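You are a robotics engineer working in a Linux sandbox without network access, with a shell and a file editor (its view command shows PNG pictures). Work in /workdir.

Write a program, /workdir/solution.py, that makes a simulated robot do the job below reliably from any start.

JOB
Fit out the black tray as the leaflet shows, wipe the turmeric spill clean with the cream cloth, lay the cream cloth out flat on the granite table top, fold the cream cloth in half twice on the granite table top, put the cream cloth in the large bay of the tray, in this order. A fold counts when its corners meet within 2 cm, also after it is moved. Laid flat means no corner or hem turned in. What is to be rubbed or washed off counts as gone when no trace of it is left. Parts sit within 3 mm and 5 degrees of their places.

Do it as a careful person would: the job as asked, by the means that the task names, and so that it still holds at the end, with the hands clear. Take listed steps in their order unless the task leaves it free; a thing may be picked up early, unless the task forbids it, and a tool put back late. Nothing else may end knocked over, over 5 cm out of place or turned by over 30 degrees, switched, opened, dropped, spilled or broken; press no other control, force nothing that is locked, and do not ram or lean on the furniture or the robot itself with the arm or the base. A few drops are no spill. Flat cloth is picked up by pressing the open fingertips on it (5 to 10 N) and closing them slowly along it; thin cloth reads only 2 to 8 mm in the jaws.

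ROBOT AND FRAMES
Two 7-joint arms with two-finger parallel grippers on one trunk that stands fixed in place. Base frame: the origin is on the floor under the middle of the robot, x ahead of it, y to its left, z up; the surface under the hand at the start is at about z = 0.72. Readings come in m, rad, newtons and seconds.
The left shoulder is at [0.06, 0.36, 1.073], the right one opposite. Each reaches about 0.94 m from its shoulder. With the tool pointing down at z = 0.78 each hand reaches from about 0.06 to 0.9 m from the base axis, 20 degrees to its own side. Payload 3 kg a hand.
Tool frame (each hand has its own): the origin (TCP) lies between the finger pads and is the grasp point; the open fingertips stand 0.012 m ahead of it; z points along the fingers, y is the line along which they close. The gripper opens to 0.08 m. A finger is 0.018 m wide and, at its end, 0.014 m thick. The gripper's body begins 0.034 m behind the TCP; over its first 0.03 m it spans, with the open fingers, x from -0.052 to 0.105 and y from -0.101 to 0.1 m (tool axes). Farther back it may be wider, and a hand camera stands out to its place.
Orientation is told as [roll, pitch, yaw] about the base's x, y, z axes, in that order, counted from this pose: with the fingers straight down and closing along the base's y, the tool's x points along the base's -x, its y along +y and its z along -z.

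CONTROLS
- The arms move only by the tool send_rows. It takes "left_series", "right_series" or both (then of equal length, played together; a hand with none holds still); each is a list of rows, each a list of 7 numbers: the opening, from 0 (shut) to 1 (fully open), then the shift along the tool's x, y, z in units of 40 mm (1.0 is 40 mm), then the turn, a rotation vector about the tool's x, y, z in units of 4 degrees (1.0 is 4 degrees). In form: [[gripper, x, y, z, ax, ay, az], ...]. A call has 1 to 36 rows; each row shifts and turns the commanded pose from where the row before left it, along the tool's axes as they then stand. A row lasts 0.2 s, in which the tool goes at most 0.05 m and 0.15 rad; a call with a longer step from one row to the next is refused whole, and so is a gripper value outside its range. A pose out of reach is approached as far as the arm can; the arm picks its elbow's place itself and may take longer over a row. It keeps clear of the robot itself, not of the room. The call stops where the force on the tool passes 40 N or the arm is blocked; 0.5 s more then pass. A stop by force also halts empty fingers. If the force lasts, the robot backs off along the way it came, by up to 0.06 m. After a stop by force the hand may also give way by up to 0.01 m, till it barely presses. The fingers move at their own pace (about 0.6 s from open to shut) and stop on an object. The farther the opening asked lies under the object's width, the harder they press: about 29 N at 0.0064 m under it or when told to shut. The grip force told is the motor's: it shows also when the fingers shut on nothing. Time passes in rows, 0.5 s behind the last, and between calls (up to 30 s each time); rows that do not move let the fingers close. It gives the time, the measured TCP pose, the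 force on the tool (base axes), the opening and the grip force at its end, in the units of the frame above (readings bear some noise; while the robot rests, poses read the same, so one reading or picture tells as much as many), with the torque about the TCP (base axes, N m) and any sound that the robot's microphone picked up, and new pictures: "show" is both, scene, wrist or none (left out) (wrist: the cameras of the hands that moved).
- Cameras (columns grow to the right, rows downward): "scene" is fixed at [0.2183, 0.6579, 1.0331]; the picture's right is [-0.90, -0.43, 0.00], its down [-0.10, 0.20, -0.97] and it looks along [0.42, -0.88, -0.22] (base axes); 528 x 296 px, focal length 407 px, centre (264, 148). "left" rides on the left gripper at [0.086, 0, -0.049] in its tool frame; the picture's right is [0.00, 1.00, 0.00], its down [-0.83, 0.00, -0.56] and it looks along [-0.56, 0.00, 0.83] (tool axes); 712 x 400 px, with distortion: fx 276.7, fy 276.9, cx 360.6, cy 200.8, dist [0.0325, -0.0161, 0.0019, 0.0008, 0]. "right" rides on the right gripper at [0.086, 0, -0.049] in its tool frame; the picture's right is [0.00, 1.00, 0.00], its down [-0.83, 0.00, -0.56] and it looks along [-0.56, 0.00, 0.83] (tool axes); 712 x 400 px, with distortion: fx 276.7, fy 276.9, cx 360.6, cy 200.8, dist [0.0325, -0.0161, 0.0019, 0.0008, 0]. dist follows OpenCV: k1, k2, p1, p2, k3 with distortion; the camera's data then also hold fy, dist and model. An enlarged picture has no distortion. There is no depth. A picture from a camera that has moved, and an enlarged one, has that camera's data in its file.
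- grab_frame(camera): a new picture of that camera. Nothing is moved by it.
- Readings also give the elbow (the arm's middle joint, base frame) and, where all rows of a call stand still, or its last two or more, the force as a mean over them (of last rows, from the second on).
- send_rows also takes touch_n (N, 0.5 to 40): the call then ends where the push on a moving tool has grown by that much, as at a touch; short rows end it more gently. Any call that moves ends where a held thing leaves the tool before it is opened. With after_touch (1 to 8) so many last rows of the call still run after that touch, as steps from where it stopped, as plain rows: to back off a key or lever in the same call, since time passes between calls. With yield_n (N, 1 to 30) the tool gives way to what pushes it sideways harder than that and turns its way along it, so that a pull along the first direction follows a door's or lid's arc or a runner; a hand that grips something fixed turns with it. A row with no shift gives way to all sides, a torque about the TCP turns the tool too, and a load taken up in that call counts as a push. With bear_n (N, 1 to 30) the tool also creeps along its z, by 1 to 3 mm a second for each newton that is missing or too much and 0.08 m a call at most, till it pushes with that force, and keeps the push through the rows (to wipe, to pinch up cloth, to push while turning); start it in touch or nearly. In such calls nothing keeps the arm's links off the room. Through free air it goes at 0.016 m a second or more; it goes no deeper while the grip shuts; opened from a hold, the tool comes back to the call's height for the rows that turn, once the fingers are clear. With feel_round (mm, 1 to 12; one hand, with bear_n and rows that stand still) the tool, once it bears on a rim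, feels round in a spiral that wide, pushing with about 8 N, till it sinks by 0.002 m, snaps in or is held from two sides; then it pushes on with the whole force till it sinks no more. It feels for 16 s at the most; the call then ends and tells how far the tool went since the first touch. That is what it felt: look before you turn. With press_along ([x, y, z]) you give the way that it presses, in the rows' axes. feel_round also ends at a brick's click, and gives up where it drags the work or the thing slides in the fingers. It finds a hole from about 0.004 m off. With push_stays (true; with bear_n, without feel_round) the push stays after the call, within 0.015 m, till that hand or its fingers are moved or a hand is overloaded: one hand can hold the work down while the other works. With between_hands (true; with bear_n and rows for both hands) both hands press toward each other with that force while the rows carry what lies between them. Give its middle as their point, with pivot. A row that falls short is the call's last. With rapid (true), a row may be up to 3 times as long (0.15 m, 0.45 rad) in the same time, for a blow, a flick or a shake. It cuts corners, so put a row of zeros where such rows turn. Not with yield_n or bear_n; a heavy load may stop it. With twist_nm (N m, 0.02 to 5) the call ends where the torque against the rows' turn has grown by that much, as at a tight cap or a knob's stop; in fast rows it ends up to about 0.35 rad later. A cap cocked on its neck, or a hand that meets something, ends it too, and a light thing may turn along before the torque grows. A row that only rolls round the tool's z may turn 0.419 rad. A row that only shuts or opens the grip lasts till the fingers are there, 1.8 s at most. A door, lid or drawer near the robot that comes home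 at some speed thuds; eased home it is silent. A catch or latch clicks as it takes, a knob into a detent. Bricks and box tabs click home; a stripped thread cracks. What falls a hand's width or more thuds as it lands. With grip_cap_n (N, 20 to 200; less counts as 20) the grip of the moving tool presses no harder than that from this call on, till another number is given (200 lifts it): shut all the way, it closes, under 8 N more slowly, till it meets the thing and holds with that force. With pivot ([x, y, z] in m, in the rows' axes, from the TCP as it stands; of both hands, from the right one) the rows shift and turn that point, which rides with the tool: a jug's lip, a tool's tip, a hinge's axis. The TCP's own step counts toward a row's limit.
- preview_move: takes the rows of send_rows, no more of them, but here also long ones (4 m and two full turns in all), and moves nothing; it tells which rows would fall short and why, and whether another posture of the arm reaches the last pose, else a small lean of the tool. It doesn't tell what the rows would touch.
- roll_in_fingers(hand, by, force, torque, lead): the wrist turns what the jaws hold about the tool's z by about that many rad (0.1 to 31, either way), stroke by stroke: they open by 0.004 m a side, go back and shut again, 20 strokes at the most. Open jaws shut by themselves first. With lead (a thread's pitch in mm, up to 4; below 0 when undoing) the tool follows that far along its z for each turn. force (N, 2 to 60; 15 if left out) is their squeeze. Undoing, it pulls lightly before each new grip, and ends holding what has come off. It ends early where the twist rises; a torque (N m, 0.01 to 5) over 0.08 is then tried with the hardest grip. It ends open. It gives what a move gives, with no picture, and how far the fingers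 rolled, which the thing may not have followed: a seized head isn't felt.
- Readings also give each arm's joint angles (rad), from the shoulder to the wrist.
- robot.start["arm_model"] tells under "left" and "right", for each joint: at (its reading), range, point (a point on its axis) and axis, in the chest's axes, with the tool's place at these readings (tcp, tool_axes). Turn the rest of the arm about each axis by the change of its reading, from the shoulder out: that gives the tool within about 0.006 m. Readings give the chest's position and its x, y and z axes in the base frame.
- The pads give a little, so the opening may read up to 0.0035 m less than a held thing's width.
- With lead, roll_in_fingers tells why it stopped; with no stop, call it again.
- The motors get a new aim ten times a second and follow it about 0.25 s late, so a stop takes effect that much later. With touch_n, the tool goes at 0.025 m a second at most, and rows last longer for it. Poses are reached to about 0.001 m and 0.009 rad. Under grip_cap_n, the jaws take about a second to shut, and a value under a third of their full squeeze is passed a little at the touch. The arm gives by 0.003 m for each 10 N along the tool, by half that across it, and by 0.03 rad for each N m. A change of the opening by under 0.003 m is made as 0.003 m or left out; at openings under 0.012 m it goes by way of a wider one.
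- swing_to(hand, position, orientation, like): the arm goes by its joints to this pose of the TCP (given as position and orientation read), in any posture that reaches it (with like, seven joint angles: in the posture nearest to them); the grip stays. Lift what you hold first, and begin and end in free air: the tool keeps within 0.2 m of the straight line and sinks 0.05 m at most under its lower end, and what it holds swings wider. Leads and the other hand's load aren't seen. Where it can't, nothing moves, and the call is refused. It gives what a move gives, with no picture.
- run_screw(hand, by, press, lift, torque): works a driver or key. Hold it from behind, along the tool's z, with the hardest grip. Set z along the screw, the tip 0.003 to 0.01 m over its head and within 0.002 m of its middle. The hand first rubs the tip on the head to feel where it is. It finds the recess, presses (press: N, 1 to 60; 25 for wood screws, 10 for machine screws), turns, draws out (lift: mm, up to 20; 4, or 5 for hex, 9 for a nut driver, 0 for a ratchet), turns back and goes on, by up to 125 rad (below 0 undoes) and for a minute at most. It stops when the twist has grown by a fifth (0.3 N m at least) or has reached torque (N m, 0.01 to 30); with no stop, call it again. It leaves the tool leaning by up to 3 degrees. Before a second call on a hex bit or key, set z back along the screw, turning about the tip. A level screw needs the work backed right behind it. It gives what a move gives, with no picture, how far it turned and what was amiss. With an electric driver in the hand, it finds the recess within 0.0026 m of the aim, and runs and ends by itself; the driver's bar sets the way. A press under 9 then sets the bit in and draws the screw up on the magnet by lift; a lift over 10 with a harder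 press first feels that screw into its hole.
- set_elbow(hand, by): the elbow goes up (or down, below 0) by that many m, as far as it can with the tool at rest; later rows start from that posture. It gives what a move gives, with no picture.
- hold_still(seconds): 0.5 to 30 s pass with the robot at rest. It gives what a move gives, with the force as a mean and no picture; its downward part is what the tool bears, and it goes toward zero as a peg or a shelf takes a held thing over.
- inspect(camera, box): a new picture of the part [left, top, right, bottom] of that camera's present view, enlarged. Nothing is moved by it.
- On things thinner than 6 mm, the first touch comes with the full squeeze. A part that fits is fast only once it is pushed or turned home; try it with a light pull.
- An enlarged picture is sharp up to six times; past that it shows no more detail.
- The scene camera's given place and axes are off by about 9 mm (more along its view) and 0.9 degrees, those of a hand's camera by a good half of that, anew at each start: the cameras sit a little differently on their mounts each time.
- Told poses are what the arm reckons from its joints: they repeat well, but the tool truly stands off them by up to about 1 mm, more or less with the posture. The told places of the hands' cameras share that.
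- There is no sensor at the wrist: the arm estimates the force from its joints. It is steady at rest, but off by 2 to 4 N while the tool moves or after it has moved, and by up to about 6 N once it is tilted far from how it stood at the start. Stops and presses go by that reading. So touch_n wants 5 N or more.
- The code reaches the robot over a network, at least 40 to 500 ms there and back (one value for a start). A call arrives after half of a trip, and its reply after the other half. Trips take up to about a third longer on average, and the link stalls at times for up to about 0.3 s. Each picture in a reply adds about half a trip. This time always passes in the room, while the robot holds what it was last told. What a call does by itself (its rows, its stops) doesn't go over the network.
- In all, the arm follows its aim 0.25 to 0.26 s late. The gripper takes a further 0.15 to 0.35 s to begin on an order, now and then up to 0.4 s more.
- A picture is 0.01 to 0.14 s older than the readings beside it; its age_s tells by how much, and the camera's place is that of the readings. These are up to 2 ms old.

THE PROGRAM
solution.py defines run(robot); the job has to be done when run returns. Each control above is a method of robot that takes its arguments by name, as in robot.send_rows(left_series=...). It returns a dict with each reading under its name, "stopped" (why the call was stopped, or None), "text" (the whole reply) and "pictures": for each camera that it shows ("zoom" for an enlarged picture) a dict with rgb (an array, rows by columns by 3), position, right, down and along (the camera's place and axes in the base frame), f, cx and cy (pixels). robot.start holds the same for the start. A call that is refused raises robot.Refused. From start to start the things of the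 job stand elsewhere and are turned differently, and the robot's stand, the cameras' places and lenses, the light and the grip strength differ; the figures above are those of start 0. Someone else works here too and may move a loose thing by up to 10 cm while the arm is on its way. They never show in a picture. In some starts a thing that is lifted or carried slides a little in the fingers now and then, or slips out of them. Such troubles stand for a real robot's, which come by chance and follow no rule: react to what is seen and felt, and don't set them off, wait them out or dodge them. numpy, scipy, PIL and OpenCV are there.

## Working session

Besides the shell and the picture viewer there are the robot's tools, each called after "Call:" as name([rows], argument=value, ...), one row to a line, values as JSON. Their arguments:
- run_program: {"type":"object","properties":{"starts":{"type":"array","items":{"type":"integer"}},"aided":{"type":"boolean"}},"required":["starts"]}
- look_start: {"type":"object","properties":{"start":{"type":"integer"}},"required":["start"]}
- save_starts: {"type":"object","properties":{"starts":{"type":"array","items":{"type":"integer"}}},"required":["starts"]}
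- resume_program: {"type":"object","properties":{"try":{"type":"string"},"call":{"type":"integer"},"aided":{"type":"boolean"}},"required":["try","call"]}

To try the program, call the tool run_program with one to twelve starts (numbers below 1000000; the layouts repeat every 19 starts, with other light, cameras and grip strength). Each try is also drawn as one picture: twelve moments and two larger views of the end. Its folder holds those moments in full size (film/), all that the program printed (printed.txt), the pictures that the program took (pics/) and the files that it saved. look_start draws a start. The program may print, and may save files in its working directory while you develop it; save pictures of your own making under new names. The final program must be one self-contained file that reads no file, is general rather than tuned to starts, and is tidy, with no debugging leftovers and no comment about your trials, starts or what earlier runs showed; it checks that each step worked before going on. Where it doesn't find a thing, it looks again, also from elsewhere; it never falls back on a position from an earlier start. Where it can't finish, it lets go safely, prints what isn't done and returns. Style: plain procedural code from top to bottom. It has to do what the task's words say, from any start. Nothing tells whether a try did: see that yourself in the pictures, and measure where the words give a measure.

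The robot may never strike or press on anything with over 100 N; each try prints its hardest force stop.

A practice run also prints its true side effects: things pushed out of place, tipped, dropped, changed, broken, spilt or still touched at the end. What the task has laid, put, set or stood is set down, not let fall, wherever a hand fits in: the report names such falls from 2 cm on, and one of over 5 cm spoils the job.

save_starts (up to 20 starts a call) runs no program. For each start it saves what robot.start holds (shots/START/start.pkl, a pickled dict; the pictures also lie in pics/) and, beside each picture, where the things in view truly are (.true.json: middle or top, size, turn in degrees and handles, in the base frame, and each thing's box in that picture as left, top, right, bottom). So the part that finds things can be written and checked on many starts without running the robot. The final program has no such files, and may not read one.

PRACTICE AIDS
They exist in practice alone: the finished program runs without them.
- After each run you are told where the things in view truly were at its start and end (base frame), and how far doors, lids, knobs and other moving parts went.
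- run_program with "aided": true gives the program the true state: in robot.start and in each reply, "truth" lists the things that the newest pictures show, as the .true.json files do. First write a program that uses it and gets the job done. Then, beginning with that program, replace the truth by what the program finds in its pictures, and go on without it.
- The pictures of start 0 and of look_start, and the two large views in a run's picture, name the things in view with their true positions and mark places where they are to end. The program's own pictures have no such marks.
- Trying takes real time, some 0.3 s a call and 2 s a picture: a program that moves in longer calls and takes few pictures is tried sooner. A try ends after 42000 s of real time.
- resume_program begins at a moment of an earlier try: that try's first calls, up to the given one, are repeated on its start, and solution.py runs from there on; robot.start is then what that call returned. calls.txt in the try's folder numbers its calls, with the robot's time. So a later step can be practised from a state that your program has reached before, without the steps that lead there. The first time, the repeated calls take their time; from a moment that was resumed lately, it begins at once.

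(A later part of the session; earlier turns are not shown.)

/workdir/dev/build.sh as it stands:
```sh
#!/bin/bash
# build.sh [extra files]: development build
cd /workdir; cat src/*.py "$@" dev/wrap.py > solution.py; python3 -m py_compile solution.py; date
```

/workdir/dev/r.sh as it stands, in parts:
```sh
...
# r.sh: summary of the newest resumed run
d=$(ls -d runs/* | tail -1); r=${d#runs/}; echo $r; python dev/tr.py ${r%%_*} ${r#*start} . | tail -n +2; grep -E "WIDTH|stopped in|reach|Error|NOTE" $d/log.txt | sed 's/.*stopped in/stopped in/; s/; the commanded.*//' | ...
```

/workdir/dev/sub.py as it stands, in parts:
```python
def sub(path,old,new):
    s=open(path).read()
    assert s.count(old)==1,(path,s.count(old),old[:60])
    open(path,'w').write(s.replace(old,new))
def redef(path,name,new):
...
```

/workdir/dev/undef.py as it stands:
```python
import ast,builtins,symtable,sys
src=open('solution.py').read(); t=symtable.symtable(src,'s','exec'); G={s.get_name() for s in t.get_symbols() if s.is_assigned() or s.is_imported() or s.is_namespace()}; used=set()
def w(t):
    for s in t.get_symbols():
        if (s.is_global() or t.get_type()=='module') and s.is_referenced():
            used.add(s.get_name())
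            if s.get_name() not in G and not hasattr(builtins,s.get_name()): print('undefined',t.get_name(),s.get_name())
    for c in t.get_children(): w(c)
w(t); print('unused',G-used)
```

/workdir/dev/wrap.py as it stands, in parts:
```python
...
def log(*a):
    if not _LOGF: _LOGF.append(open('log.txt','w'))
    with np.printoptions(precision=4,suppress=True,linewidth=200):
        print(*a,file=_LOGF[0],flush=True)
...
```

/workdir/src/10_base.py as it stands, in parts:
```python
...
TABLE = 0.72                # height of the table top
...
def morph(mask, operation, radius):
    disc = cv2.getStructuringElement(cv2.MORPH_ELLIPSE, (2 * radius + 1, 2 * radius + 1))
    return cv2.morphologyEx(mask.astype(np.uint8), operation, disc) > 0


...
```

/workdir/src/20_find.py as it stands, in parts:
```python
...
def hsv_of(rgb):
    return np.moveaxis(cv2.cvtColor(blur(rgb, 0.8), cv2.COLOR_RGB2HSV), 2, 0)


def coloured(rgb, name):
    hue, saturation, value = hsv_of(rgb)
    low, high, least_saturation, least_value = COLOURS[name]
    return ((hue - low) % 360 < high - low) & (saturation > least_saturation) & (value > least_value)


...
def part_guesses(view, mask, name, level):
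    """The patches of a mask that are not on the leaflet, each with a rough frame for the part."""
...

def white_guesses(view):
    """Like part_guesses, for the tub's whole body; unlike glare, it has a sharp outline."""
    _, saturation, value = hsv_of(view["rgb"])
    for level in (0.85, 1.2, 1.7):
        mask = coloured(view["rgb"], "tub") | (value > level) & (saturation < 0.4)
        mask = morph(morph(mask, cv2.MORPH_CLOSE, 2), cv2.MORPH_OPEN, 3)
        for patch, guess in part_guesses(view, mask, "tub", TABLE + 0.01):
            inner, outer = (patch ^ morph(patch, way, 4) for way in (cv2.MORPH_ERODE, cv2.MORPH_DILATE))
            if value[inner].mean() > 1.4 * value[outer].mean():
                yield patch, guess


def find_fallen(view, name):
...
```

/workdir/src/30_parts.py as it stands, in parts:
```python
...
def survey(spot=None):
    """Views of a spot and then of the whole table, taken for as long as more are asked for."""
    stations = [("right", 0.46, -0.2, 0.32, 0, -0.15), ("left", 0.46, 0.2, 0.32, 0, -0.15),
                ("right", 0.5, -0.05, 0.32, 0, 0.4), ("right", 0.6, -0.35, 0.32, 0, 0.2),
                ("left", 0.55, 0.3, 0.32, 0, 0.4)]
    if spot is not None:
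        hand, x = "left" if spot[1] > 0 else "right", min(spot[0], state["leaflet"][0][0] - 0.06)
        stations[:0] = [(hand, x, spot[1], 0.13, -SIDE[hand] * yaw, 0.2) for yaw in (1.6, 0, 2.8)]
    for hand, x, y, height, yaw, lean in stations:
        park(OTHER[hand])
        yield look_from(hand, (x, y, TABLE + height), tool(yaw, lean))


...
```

View /workdir/view/a.png

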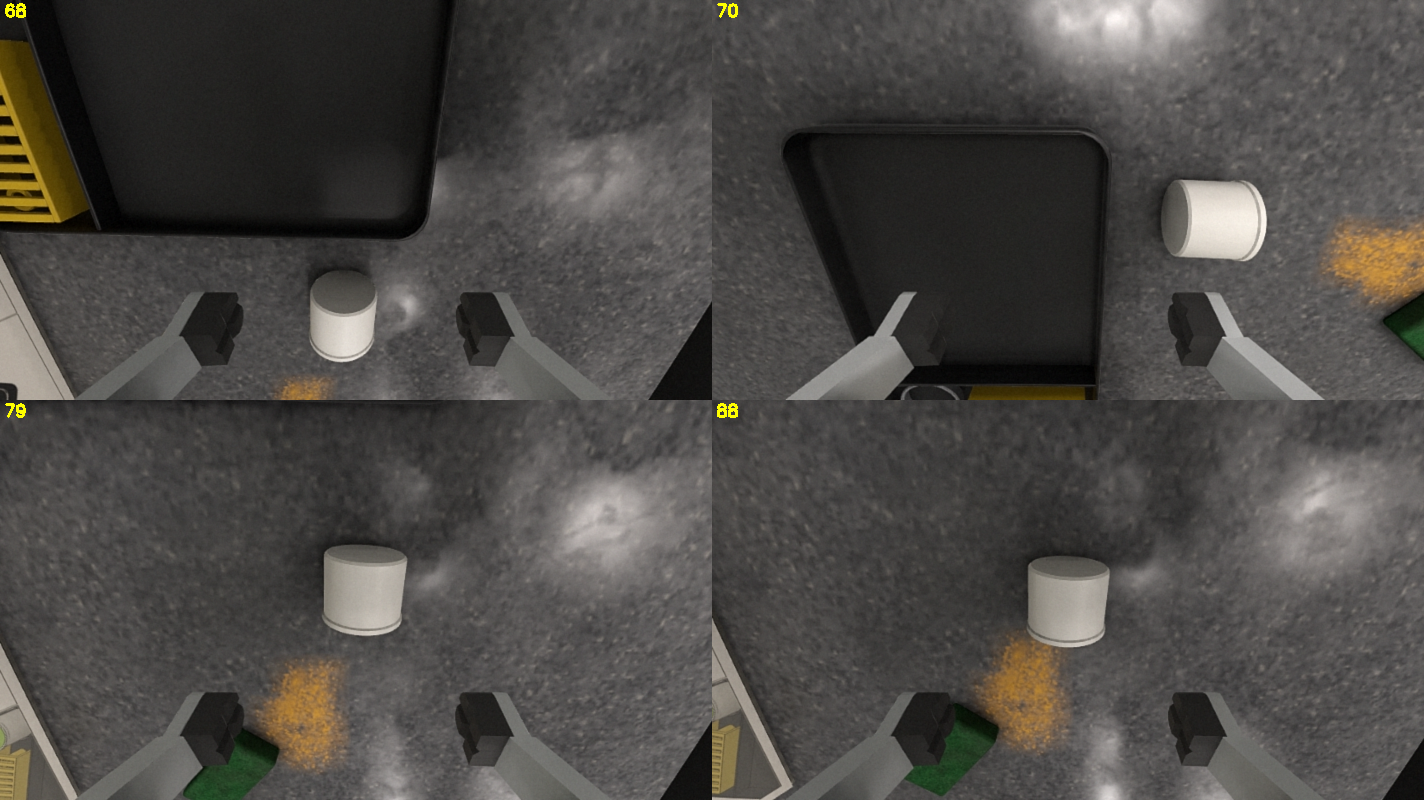

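```bash
cd /workdir; python3 - <<'EOF'
import sys; sys.path.insert(0,'dev')
from sub import *
f='src/20_find.py'
redef(f,'white_guesses','''
def white_guesses(view):
    """Like part_guesses, for the tub's whole body: it shows soap and has a sharp outline."""
    _, saturation, value = hsv_of(view["rgb"])
    soap = coloured(view["rgb"], "tub")
    for level in (0.85, 1.2, 1.7):
        mask = morph(soap | (value > level) & (saturation < 0.4), cv2.MORPH_CLOSE, 2)
        for patch, guess in part_guesses(view, morph(mask, cv2.MORPH_OPEN, 3), "tub", TABLE + 0.01):
            inner, outer = (patch ^ morph(patch, way, 4) for way in (cv2.MORPH_ERODE, cv2.MORPH_DILATE))
            if soap[patch].mean() > 0.02 and value[inner].mean() > 1.4 * value[outer].mean():
                yield patch, guess
''')
sub('src/30_parts.py','for yaw in (1.6, 0, 2.8)]','\n                        for yaw in (1.6, 2.8, 0, -1.3)]')
sub('src/30_parts.py','0.2) \n','0.2)\n')
EOF
python3 dev/tv.py 088_start420 tub 110 150; python3 dev/tv.py 088_start430 tub 75 100; python3 dev/tv.py 089_start430 tub 80 100
```

```text
110 ([0.536, -0.342, 0.75], -88.0, 90) None 0.2
113 ([0.536, -0.342, 0.75], -88.0, 90) None 0.1
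117 ([0.536, -0.342, 0.75], -88.0, 90) None 0.1
121 ([0.536, -0.342, 0.75], -88.0, 90) None 0.1
128 ([0.536, -0.343, 0.75], -88.0, 90) None 0.1
131 ([0.536, -0.343, 0.75], -88.0, 90) None 0.1
134 ([0.536, -0.343, 0.75], -88.0, 90) None 0.1
143 ([0.535, -0.332, 0.75], -90.0, 90) None 0.1
146 ([0.535, -0.332, 0.75], -90.0, 90) None 0.1
149 ([0.535, -0.332, 0.75], -90.0, 90) None 0.1
76 ([0.658, -0.451, 0.75], -88.0, 90) (array([ 5., -4.,  0.]), 2, 90, array([-1.   , -0.007, -0.   ])) 0.8
79 ([0.658, -0.451, 0.75], -88.0, 90) (array([ 9.,  1., -0.]), -9, 90, array([-0.999,  0.045, -0.   ])) 0.8
81 ([0.658, -0.451, 0.75], -88.0, 90) None 0.1
84 ([0.658, -0.451, 0.75], -88.0, 90) None 0.1
87 ([0.658, -0.451, 0.75], -88.0, 90) None 1.2
90 ([0.658, -0.451, 0.75], -88.0, 90) None 0.1
93 ([0.658, -0.451, 0.75], -88.0, 90) None 0.1
96 ([0.658, -0.451, 0.75], -88.0, 90) (array([ 5., -3.,  0.]), 0, 90, array([-1.   ,  0.015, -0.   ])) 1.2
99 ([0.658, -0.451, 0.75], -88.0, 90) None 0.1
82 ([0.696, -0.447, 0.756], -19.0, 35) None 0.1
83 ([0.696, -0.447, 0.756], -19.0, 35) None 0.1
88 ([0.696, -0.447, 0.756], -19.0, 35) (array([ 3., -2.,  6.]), 86, 37, array([-0.605, -0.055,  0.794])) 0.6
92 ([0.696, -0.447, 0.756], -19.0, 35) None 0.1
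95 ([0.696, -0.447, 0.756], -19.0, 35) (array([-0., -3.,  8.]), 176, 38, array([-0.609, -0.066,  0.791])) 1.1
97 ([0.696, -0.447, 0.756], -19.0, 35) None 0.1
```

```bash
cd /workdir; dev/build.sh dev/drop.py; python3 dev/undef.py
```

```text
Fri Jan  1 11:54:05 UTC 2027
unused set()
```

Call:
run_program(starts=[420,426,430,428,429,431], aided=true)

```text
start 420: the program ran to its end; ended at 348 s after 179 calls; force stops 0; side effects: none; picture: runs/090_start420/film.png
truly, at the start (base frame, m): yellow rack middle [0.761, 0.063, 0.734], turned 108.0 degrees; white soap tub middle [0.686, 0.175, 0.742], turned -104.0 degrees; green scourer middle [0.632, -0.002, 0.73], turned -79.0 degrees; cream cloth middle [0.642, 0.349, 0.725], its own corners [[0.645, 0.381, 0.724], [0.47, 0.236, 0.724], [0.566, 0.363, 0.722], [0.818, 0.461, 0.721]], 57% lying open; turmeric spill middle [0.59, 0.05, 0.72], turned -90.0 degrees; granite table top top [0.65, 0.05, 0.72], turned -90.0 degrees; large bay of the tray top [0.602, -0.285, 0.724], turned -90.0 degrees; black tray middle [0.645, -0.285, 0.733], turned -90.0 degrees
truly, at the end (base frame, m): yellow rack middle [0.761, -0.25, 0.75], turned 90.0 degrees; white soap tub middle [0.686, 0.175, 0.742], turned -104.0 degrees; green scourer middle [0.632, -0.002, 0.73], turned -79.0 degrees; cream cloth middle [0.642, 0.349, 0.725], its own corners [[0.645, 0.381, 0.724], [0.47, 0.236, 0.724], [0.566, 0.363, 0.722], [0.818, 0.461, 0.721]], 57% lying open; turmeric spill middle [0.59, 0.05, 0.72], turned -90.0 degrees; granite table top top [0.65, 0.05, 0.72], turned -90.0 degrees; large bay of the tray top [0.602, -0.285, 0.724], turned -90.0 degrees; black tray middle [0.645, -0.285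, 0.733], turned -90.0 degrees; leaflet middle [0.955, 0.001, 0.853], turned -92.0 degrees
rack the rack would not sit in its place

start 426: the program ran to its end; ended at 269 s after 180 calls; force stops 0; side effects: none; picture: runs/090_start426/film.png
truly, at the start (base frame, m): yellow rack middle [0.683, -0.105, 0.734], turned -8.0 degrees; white soap tub middle [0.539, -0.117, 0.742], turned -111.0 degrees; green scourer middle [0.669, 0.026, 0.73], turned -128.0 degrees; cream cloth middle [0.625, 0.265, 0.725], its own corners [[0.62, 0.299, 0.725], [0.47, 0.128, 0.724], [0.548, 0.269, 0.722], [0.784, 0.399, 0.721]], 57% lying open; turmeric spill middle [0.59, -0.05, 0.72], turned -90.0 degrees; granite table top top [0.65, -0.05, 0.72], turned -90.0 degrees; large bay of the tray top [0.602, -0.385, 0.724], turned -90.0 degrees; black tray middle [0.645, -0.385, 0.733], turned -90.0 degrees
truly, at the end (base frame, m): yellow rack middle [0.76, -0.349, 0.738], turned 90.0 degrees; white soap tub middle [0.76, -0.449, 0.746], turned -80.0 degrees; green scourer middle [0.682, -0.346, 0.734], turned -90.0 degrees; cream cloth middle [0.625, 0.265, 0.725], its own corners [[0.62, 0.299, 0.725], [0.47, 0.128, 0.724], [0.548, 0.269, 0.722], [0.784, 0.399, 0.721]], 57% lying open; turmeric spill middle [0.59, -0.05, 0.72], turned -90.0 degrees; granite table top top [0.65, -0.05, 0.72], turned -90.0 degrees; large bay of the tray top [0.602, -0.385, 0.724], turned -90.0 degrees; black tray middle [0.645, -0.385, 0.733], turned -90.0 degrees; leaflet middle [0.932, -0.126, 0.853], turned -92.0 degrees
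scourer the scourer would not sit in its place

start 430: the program ran to its end; ended at 519 s after 269 calls; force stops 7, the hardest at 84 N; side effects: none; picture: runs/090_start430/film.png
truly, at the start (base frame, m): yellow rack middle [0.523, 0.012, 0.734], turned 83.0 degrees; white soap tub middle [0.745, 0.041, 0.742], turned -77.0 degrees; green scourer middle [0.618, -0.127, 0.73], turned 161.0 degrees; cream cloth middle [0.638, 0.311, 0.725], its own corners [[0.637, 0.345, 0.725], [0.47, 0.191, 0.724], [0.562, 0.322, 0.722], [0.81, 0.428, 0.721]], 57% lying open; turmeric spill middle [0.59, -0.05, 0.72], turned -90.0 degrees; granite table top top [0.65, -0.05, 0.72], turned -90.0 degrees; large bay of the tray top [0.602, -0.385, 0.724], turned -90.0 degrees; black tray middle [0.645, -0.385, 0.733], turned -90.0 degrees; leaflet middle [0.892, -0.001, 0.853], turned -91.0 degrees
truly, at the end (base frame, m): yellow rack middle [0.765, -0.349, 0.738], turned 90.0 degrees; white soap tub middle [0.686, -0.37, 0.75], turned 104.0 degrees; green scourer middle [0.729, -0.34, 0.759], turned -76.0 degrees; cream cloth middle [0.638, 0.311, 0.725], its own corners [[0.637, 0.345, 0.725], [0.47, 0.191, 0.724], [0.562, 0.322, 0.722], [0.81, 0.428, 0.721]], 57% lying open; turmeric spill middle [0.59, -0.05, 0.72], turned -90.0 degrees; granite table top top [0.65, -0.05, 0.72], turned -90.0 degrees; large bay of the tray top [0.607, -0.386, 0.724], turned -90.0 degrees; black tray middle [0.649, -0.386, 0.733], turned -90.0 degrees; leaflet middle [0.892, -0.001, 0.853], turned -91.0 degrees
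tub the tub would not sit in its place
scourer the scourer would not sit in its place

start 428: the program ran to its end; ended at 341 s after 205 calls; force stops 0; side effects: none; picture: runs/090_start428/film.png
truly, at the start (base frame, m): yellow rack middle [0.644, -0.092, 0.734], turned 133.0 degrees; white soap tub middle [0.616, 0.062, 0.742], turned -44.0 degrees; green scourer middle [0.769, 0.146, 0.73], turned 97.0 degrees; cream cloth middle [0.653, 0.419, 0.725], its own corners [[0.667, 0.45, 0.725], [0.451, 0.378, 0.724], [0.588, 0.46, 0.722], [0.858, 0.458, 0.721]], 57% lying open; turmeric spill middle [0.64, 0.05, 0.72], turned -90.0 degrees; granite table top top [0.7, 0.05, 0.72], turned -90.0 degrees; large bay of the tray top [0.652, -0.285, 0.724], turned -90.0 degrees; black tray middle [0.695, -0.285, 0.733], turned -90.0 degrees
truly, at the end (base frame, m): yellow rack middle [0.825, -0.253, 0.738], turned 90.0 degrees; white soap tub middle [0.825, -0.355, 0.746], turned -1.0 degrees; green scourer middle [0.825, -0.254, 0.762], turned -89.0 degrees; cream cloth middle [0.653, 0.419, 0.725], its own corners [[0.667, 0.45, 0.725], [0.451, 0.378, 0.724], [0.588, 0.46, 0.722], [0.858, 0.458, 0.721]], 57% lying open; turmeric spill middle [0.64, 0.05, 0.72], turned -90.0 degrees; granite table top top [0.7, 0.05, 0.72], turned -90.0 degrees; large bay of the tray top [0.667, -0.29, 0.724], turned -90.0 degrees; black tray middle [0.71, -0.29, 0.733], turned -90.0 degrees; leaflet middle [0.997, 0.018, 0.853], turned -86.0 degrees

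start 429: the program ran to its end; ended at 239 s after 148 calls; force stops 0; side effects: none; picture: runs/090_start429/film.png
truly, at the start (base frame, m): yellow rack middle [0.655, -0.15, 0.734], turned -13.0 degrees; white soap tub middle [0.747, 0.047, 0.742], turned -155.0 degrees; green scourer middle [0.648, 0.036, 0.73], turned 119.0 degrees; cream cloth middle [0.581, 0.282, 0.725], its own corners [[0.576, 0.316, 0.725], [0.432, 0.141, 0.724], [0.504, 0.284, 0.722], [0.736, 0.422, 0.721]], 56% lying open; turmeric spill middle [0.59, 0.0, 0.72], turned -90.0 degrees; granite table top top [0.65, 0.0, 0.72], turned -90.0 degrees; large bay of the tray top [0.602, -0.335, 0.724], turned -90.0 degrees; black tray middle [0.645, -0.335, 0.733], turned -90.0 degrees; leaflet middle [0.906, 0.059, 0.853], turned -92.0 degrees
truly, at the end (base frame, m): yellow rack middle [0.765, -0.296, 0.738], turned 89.0 degrees; white soap tub middle [0.764, -0.397, 0.746], turned -66.0 degrees; green scourer middle [0.766, -0.296, 0.762], turned 90.0 degrees; cream cloth middle [0.581, 0.282, 0.725], its own corners [[0.576, 0.316, 0.725], [0.432, 0.141, 0.724], [0.504, 0.284, 0.722], [0.736, 0.422, 0.721]], 56% lying open; turmeric spill middle [0.59, 0.0, 0.72], turned -90.0 degrees; granite table top top [0.65, 0.0, 0.72], turned -90.0 degrees; large bay of the tray top [0.607, -0.332, 0.724], turned -90.0 degrees; black tray middle [0.649, -0.332, 0.733], turned -90.0 degrees

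start 431: the program ran to its end; ended at 303 s after 173 calls; force stops 0; side effects: none; picture: runs/090_start431/film.png
truly, at the start (base frame, m): yellow rack middle [0.587, 0.029, 0.734], turned -69.0 degrees; white soap tub middle [0.837, 0.151, 0.742], turned -99.0 degrees; green scourer middle [0.741, -0.135, 0.73], turned -85.0 degrees; cream cloth middle [0.656, 0.339, 0.725], its own corners [[0.664, 0.372, 0.725], [0.464, 0.264, 0.724], [0.585, 0.369, 0.722], [0.852, 0.411, 0.721]], 57% lying open; turmeric spill middle [0.64, 0.0, 0.72], turned -90.0 degrees; granite table top top [0.7, 0.0, 0.72], turned -90.0 degrees; large bay of the tray top [0.652, -0.335, 0.724], turned -90.0 degrees; black tray middle [0.695, -0.335, 0.733], turned -90.0 degrees
truly, at the end (base frame, m): yellow rack middle [0.812, -0.3, 0.738], turned -90.0 degrees; white soap tub middle [0.813, -0.4, 0.746], turned 6.0 degrees; green scourer middle [0.814, -0.299, 0.762], turned -90.0 degrees; cream cloth middle [0.656, 0.339, 0.725], its own corners [[0.664, 0.372, 0.725], [0.464, 0.264, 0.724], [0.585, 0.369, 0.722], [0.852, 0.411, 0.721]], 57% lying open; turmeric spill middle [0.64, 0.0, 0.72], turned -90.0 degrees; granite table top top [0.7, 0.0, 0.72], turned -90.0 degrees; large bay of the tray top [0.654, -0.336, 0.724], turned -90.0 degrees; black tray middle [0.697, -0.336, 0.733], turned -90.0 degrees
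```

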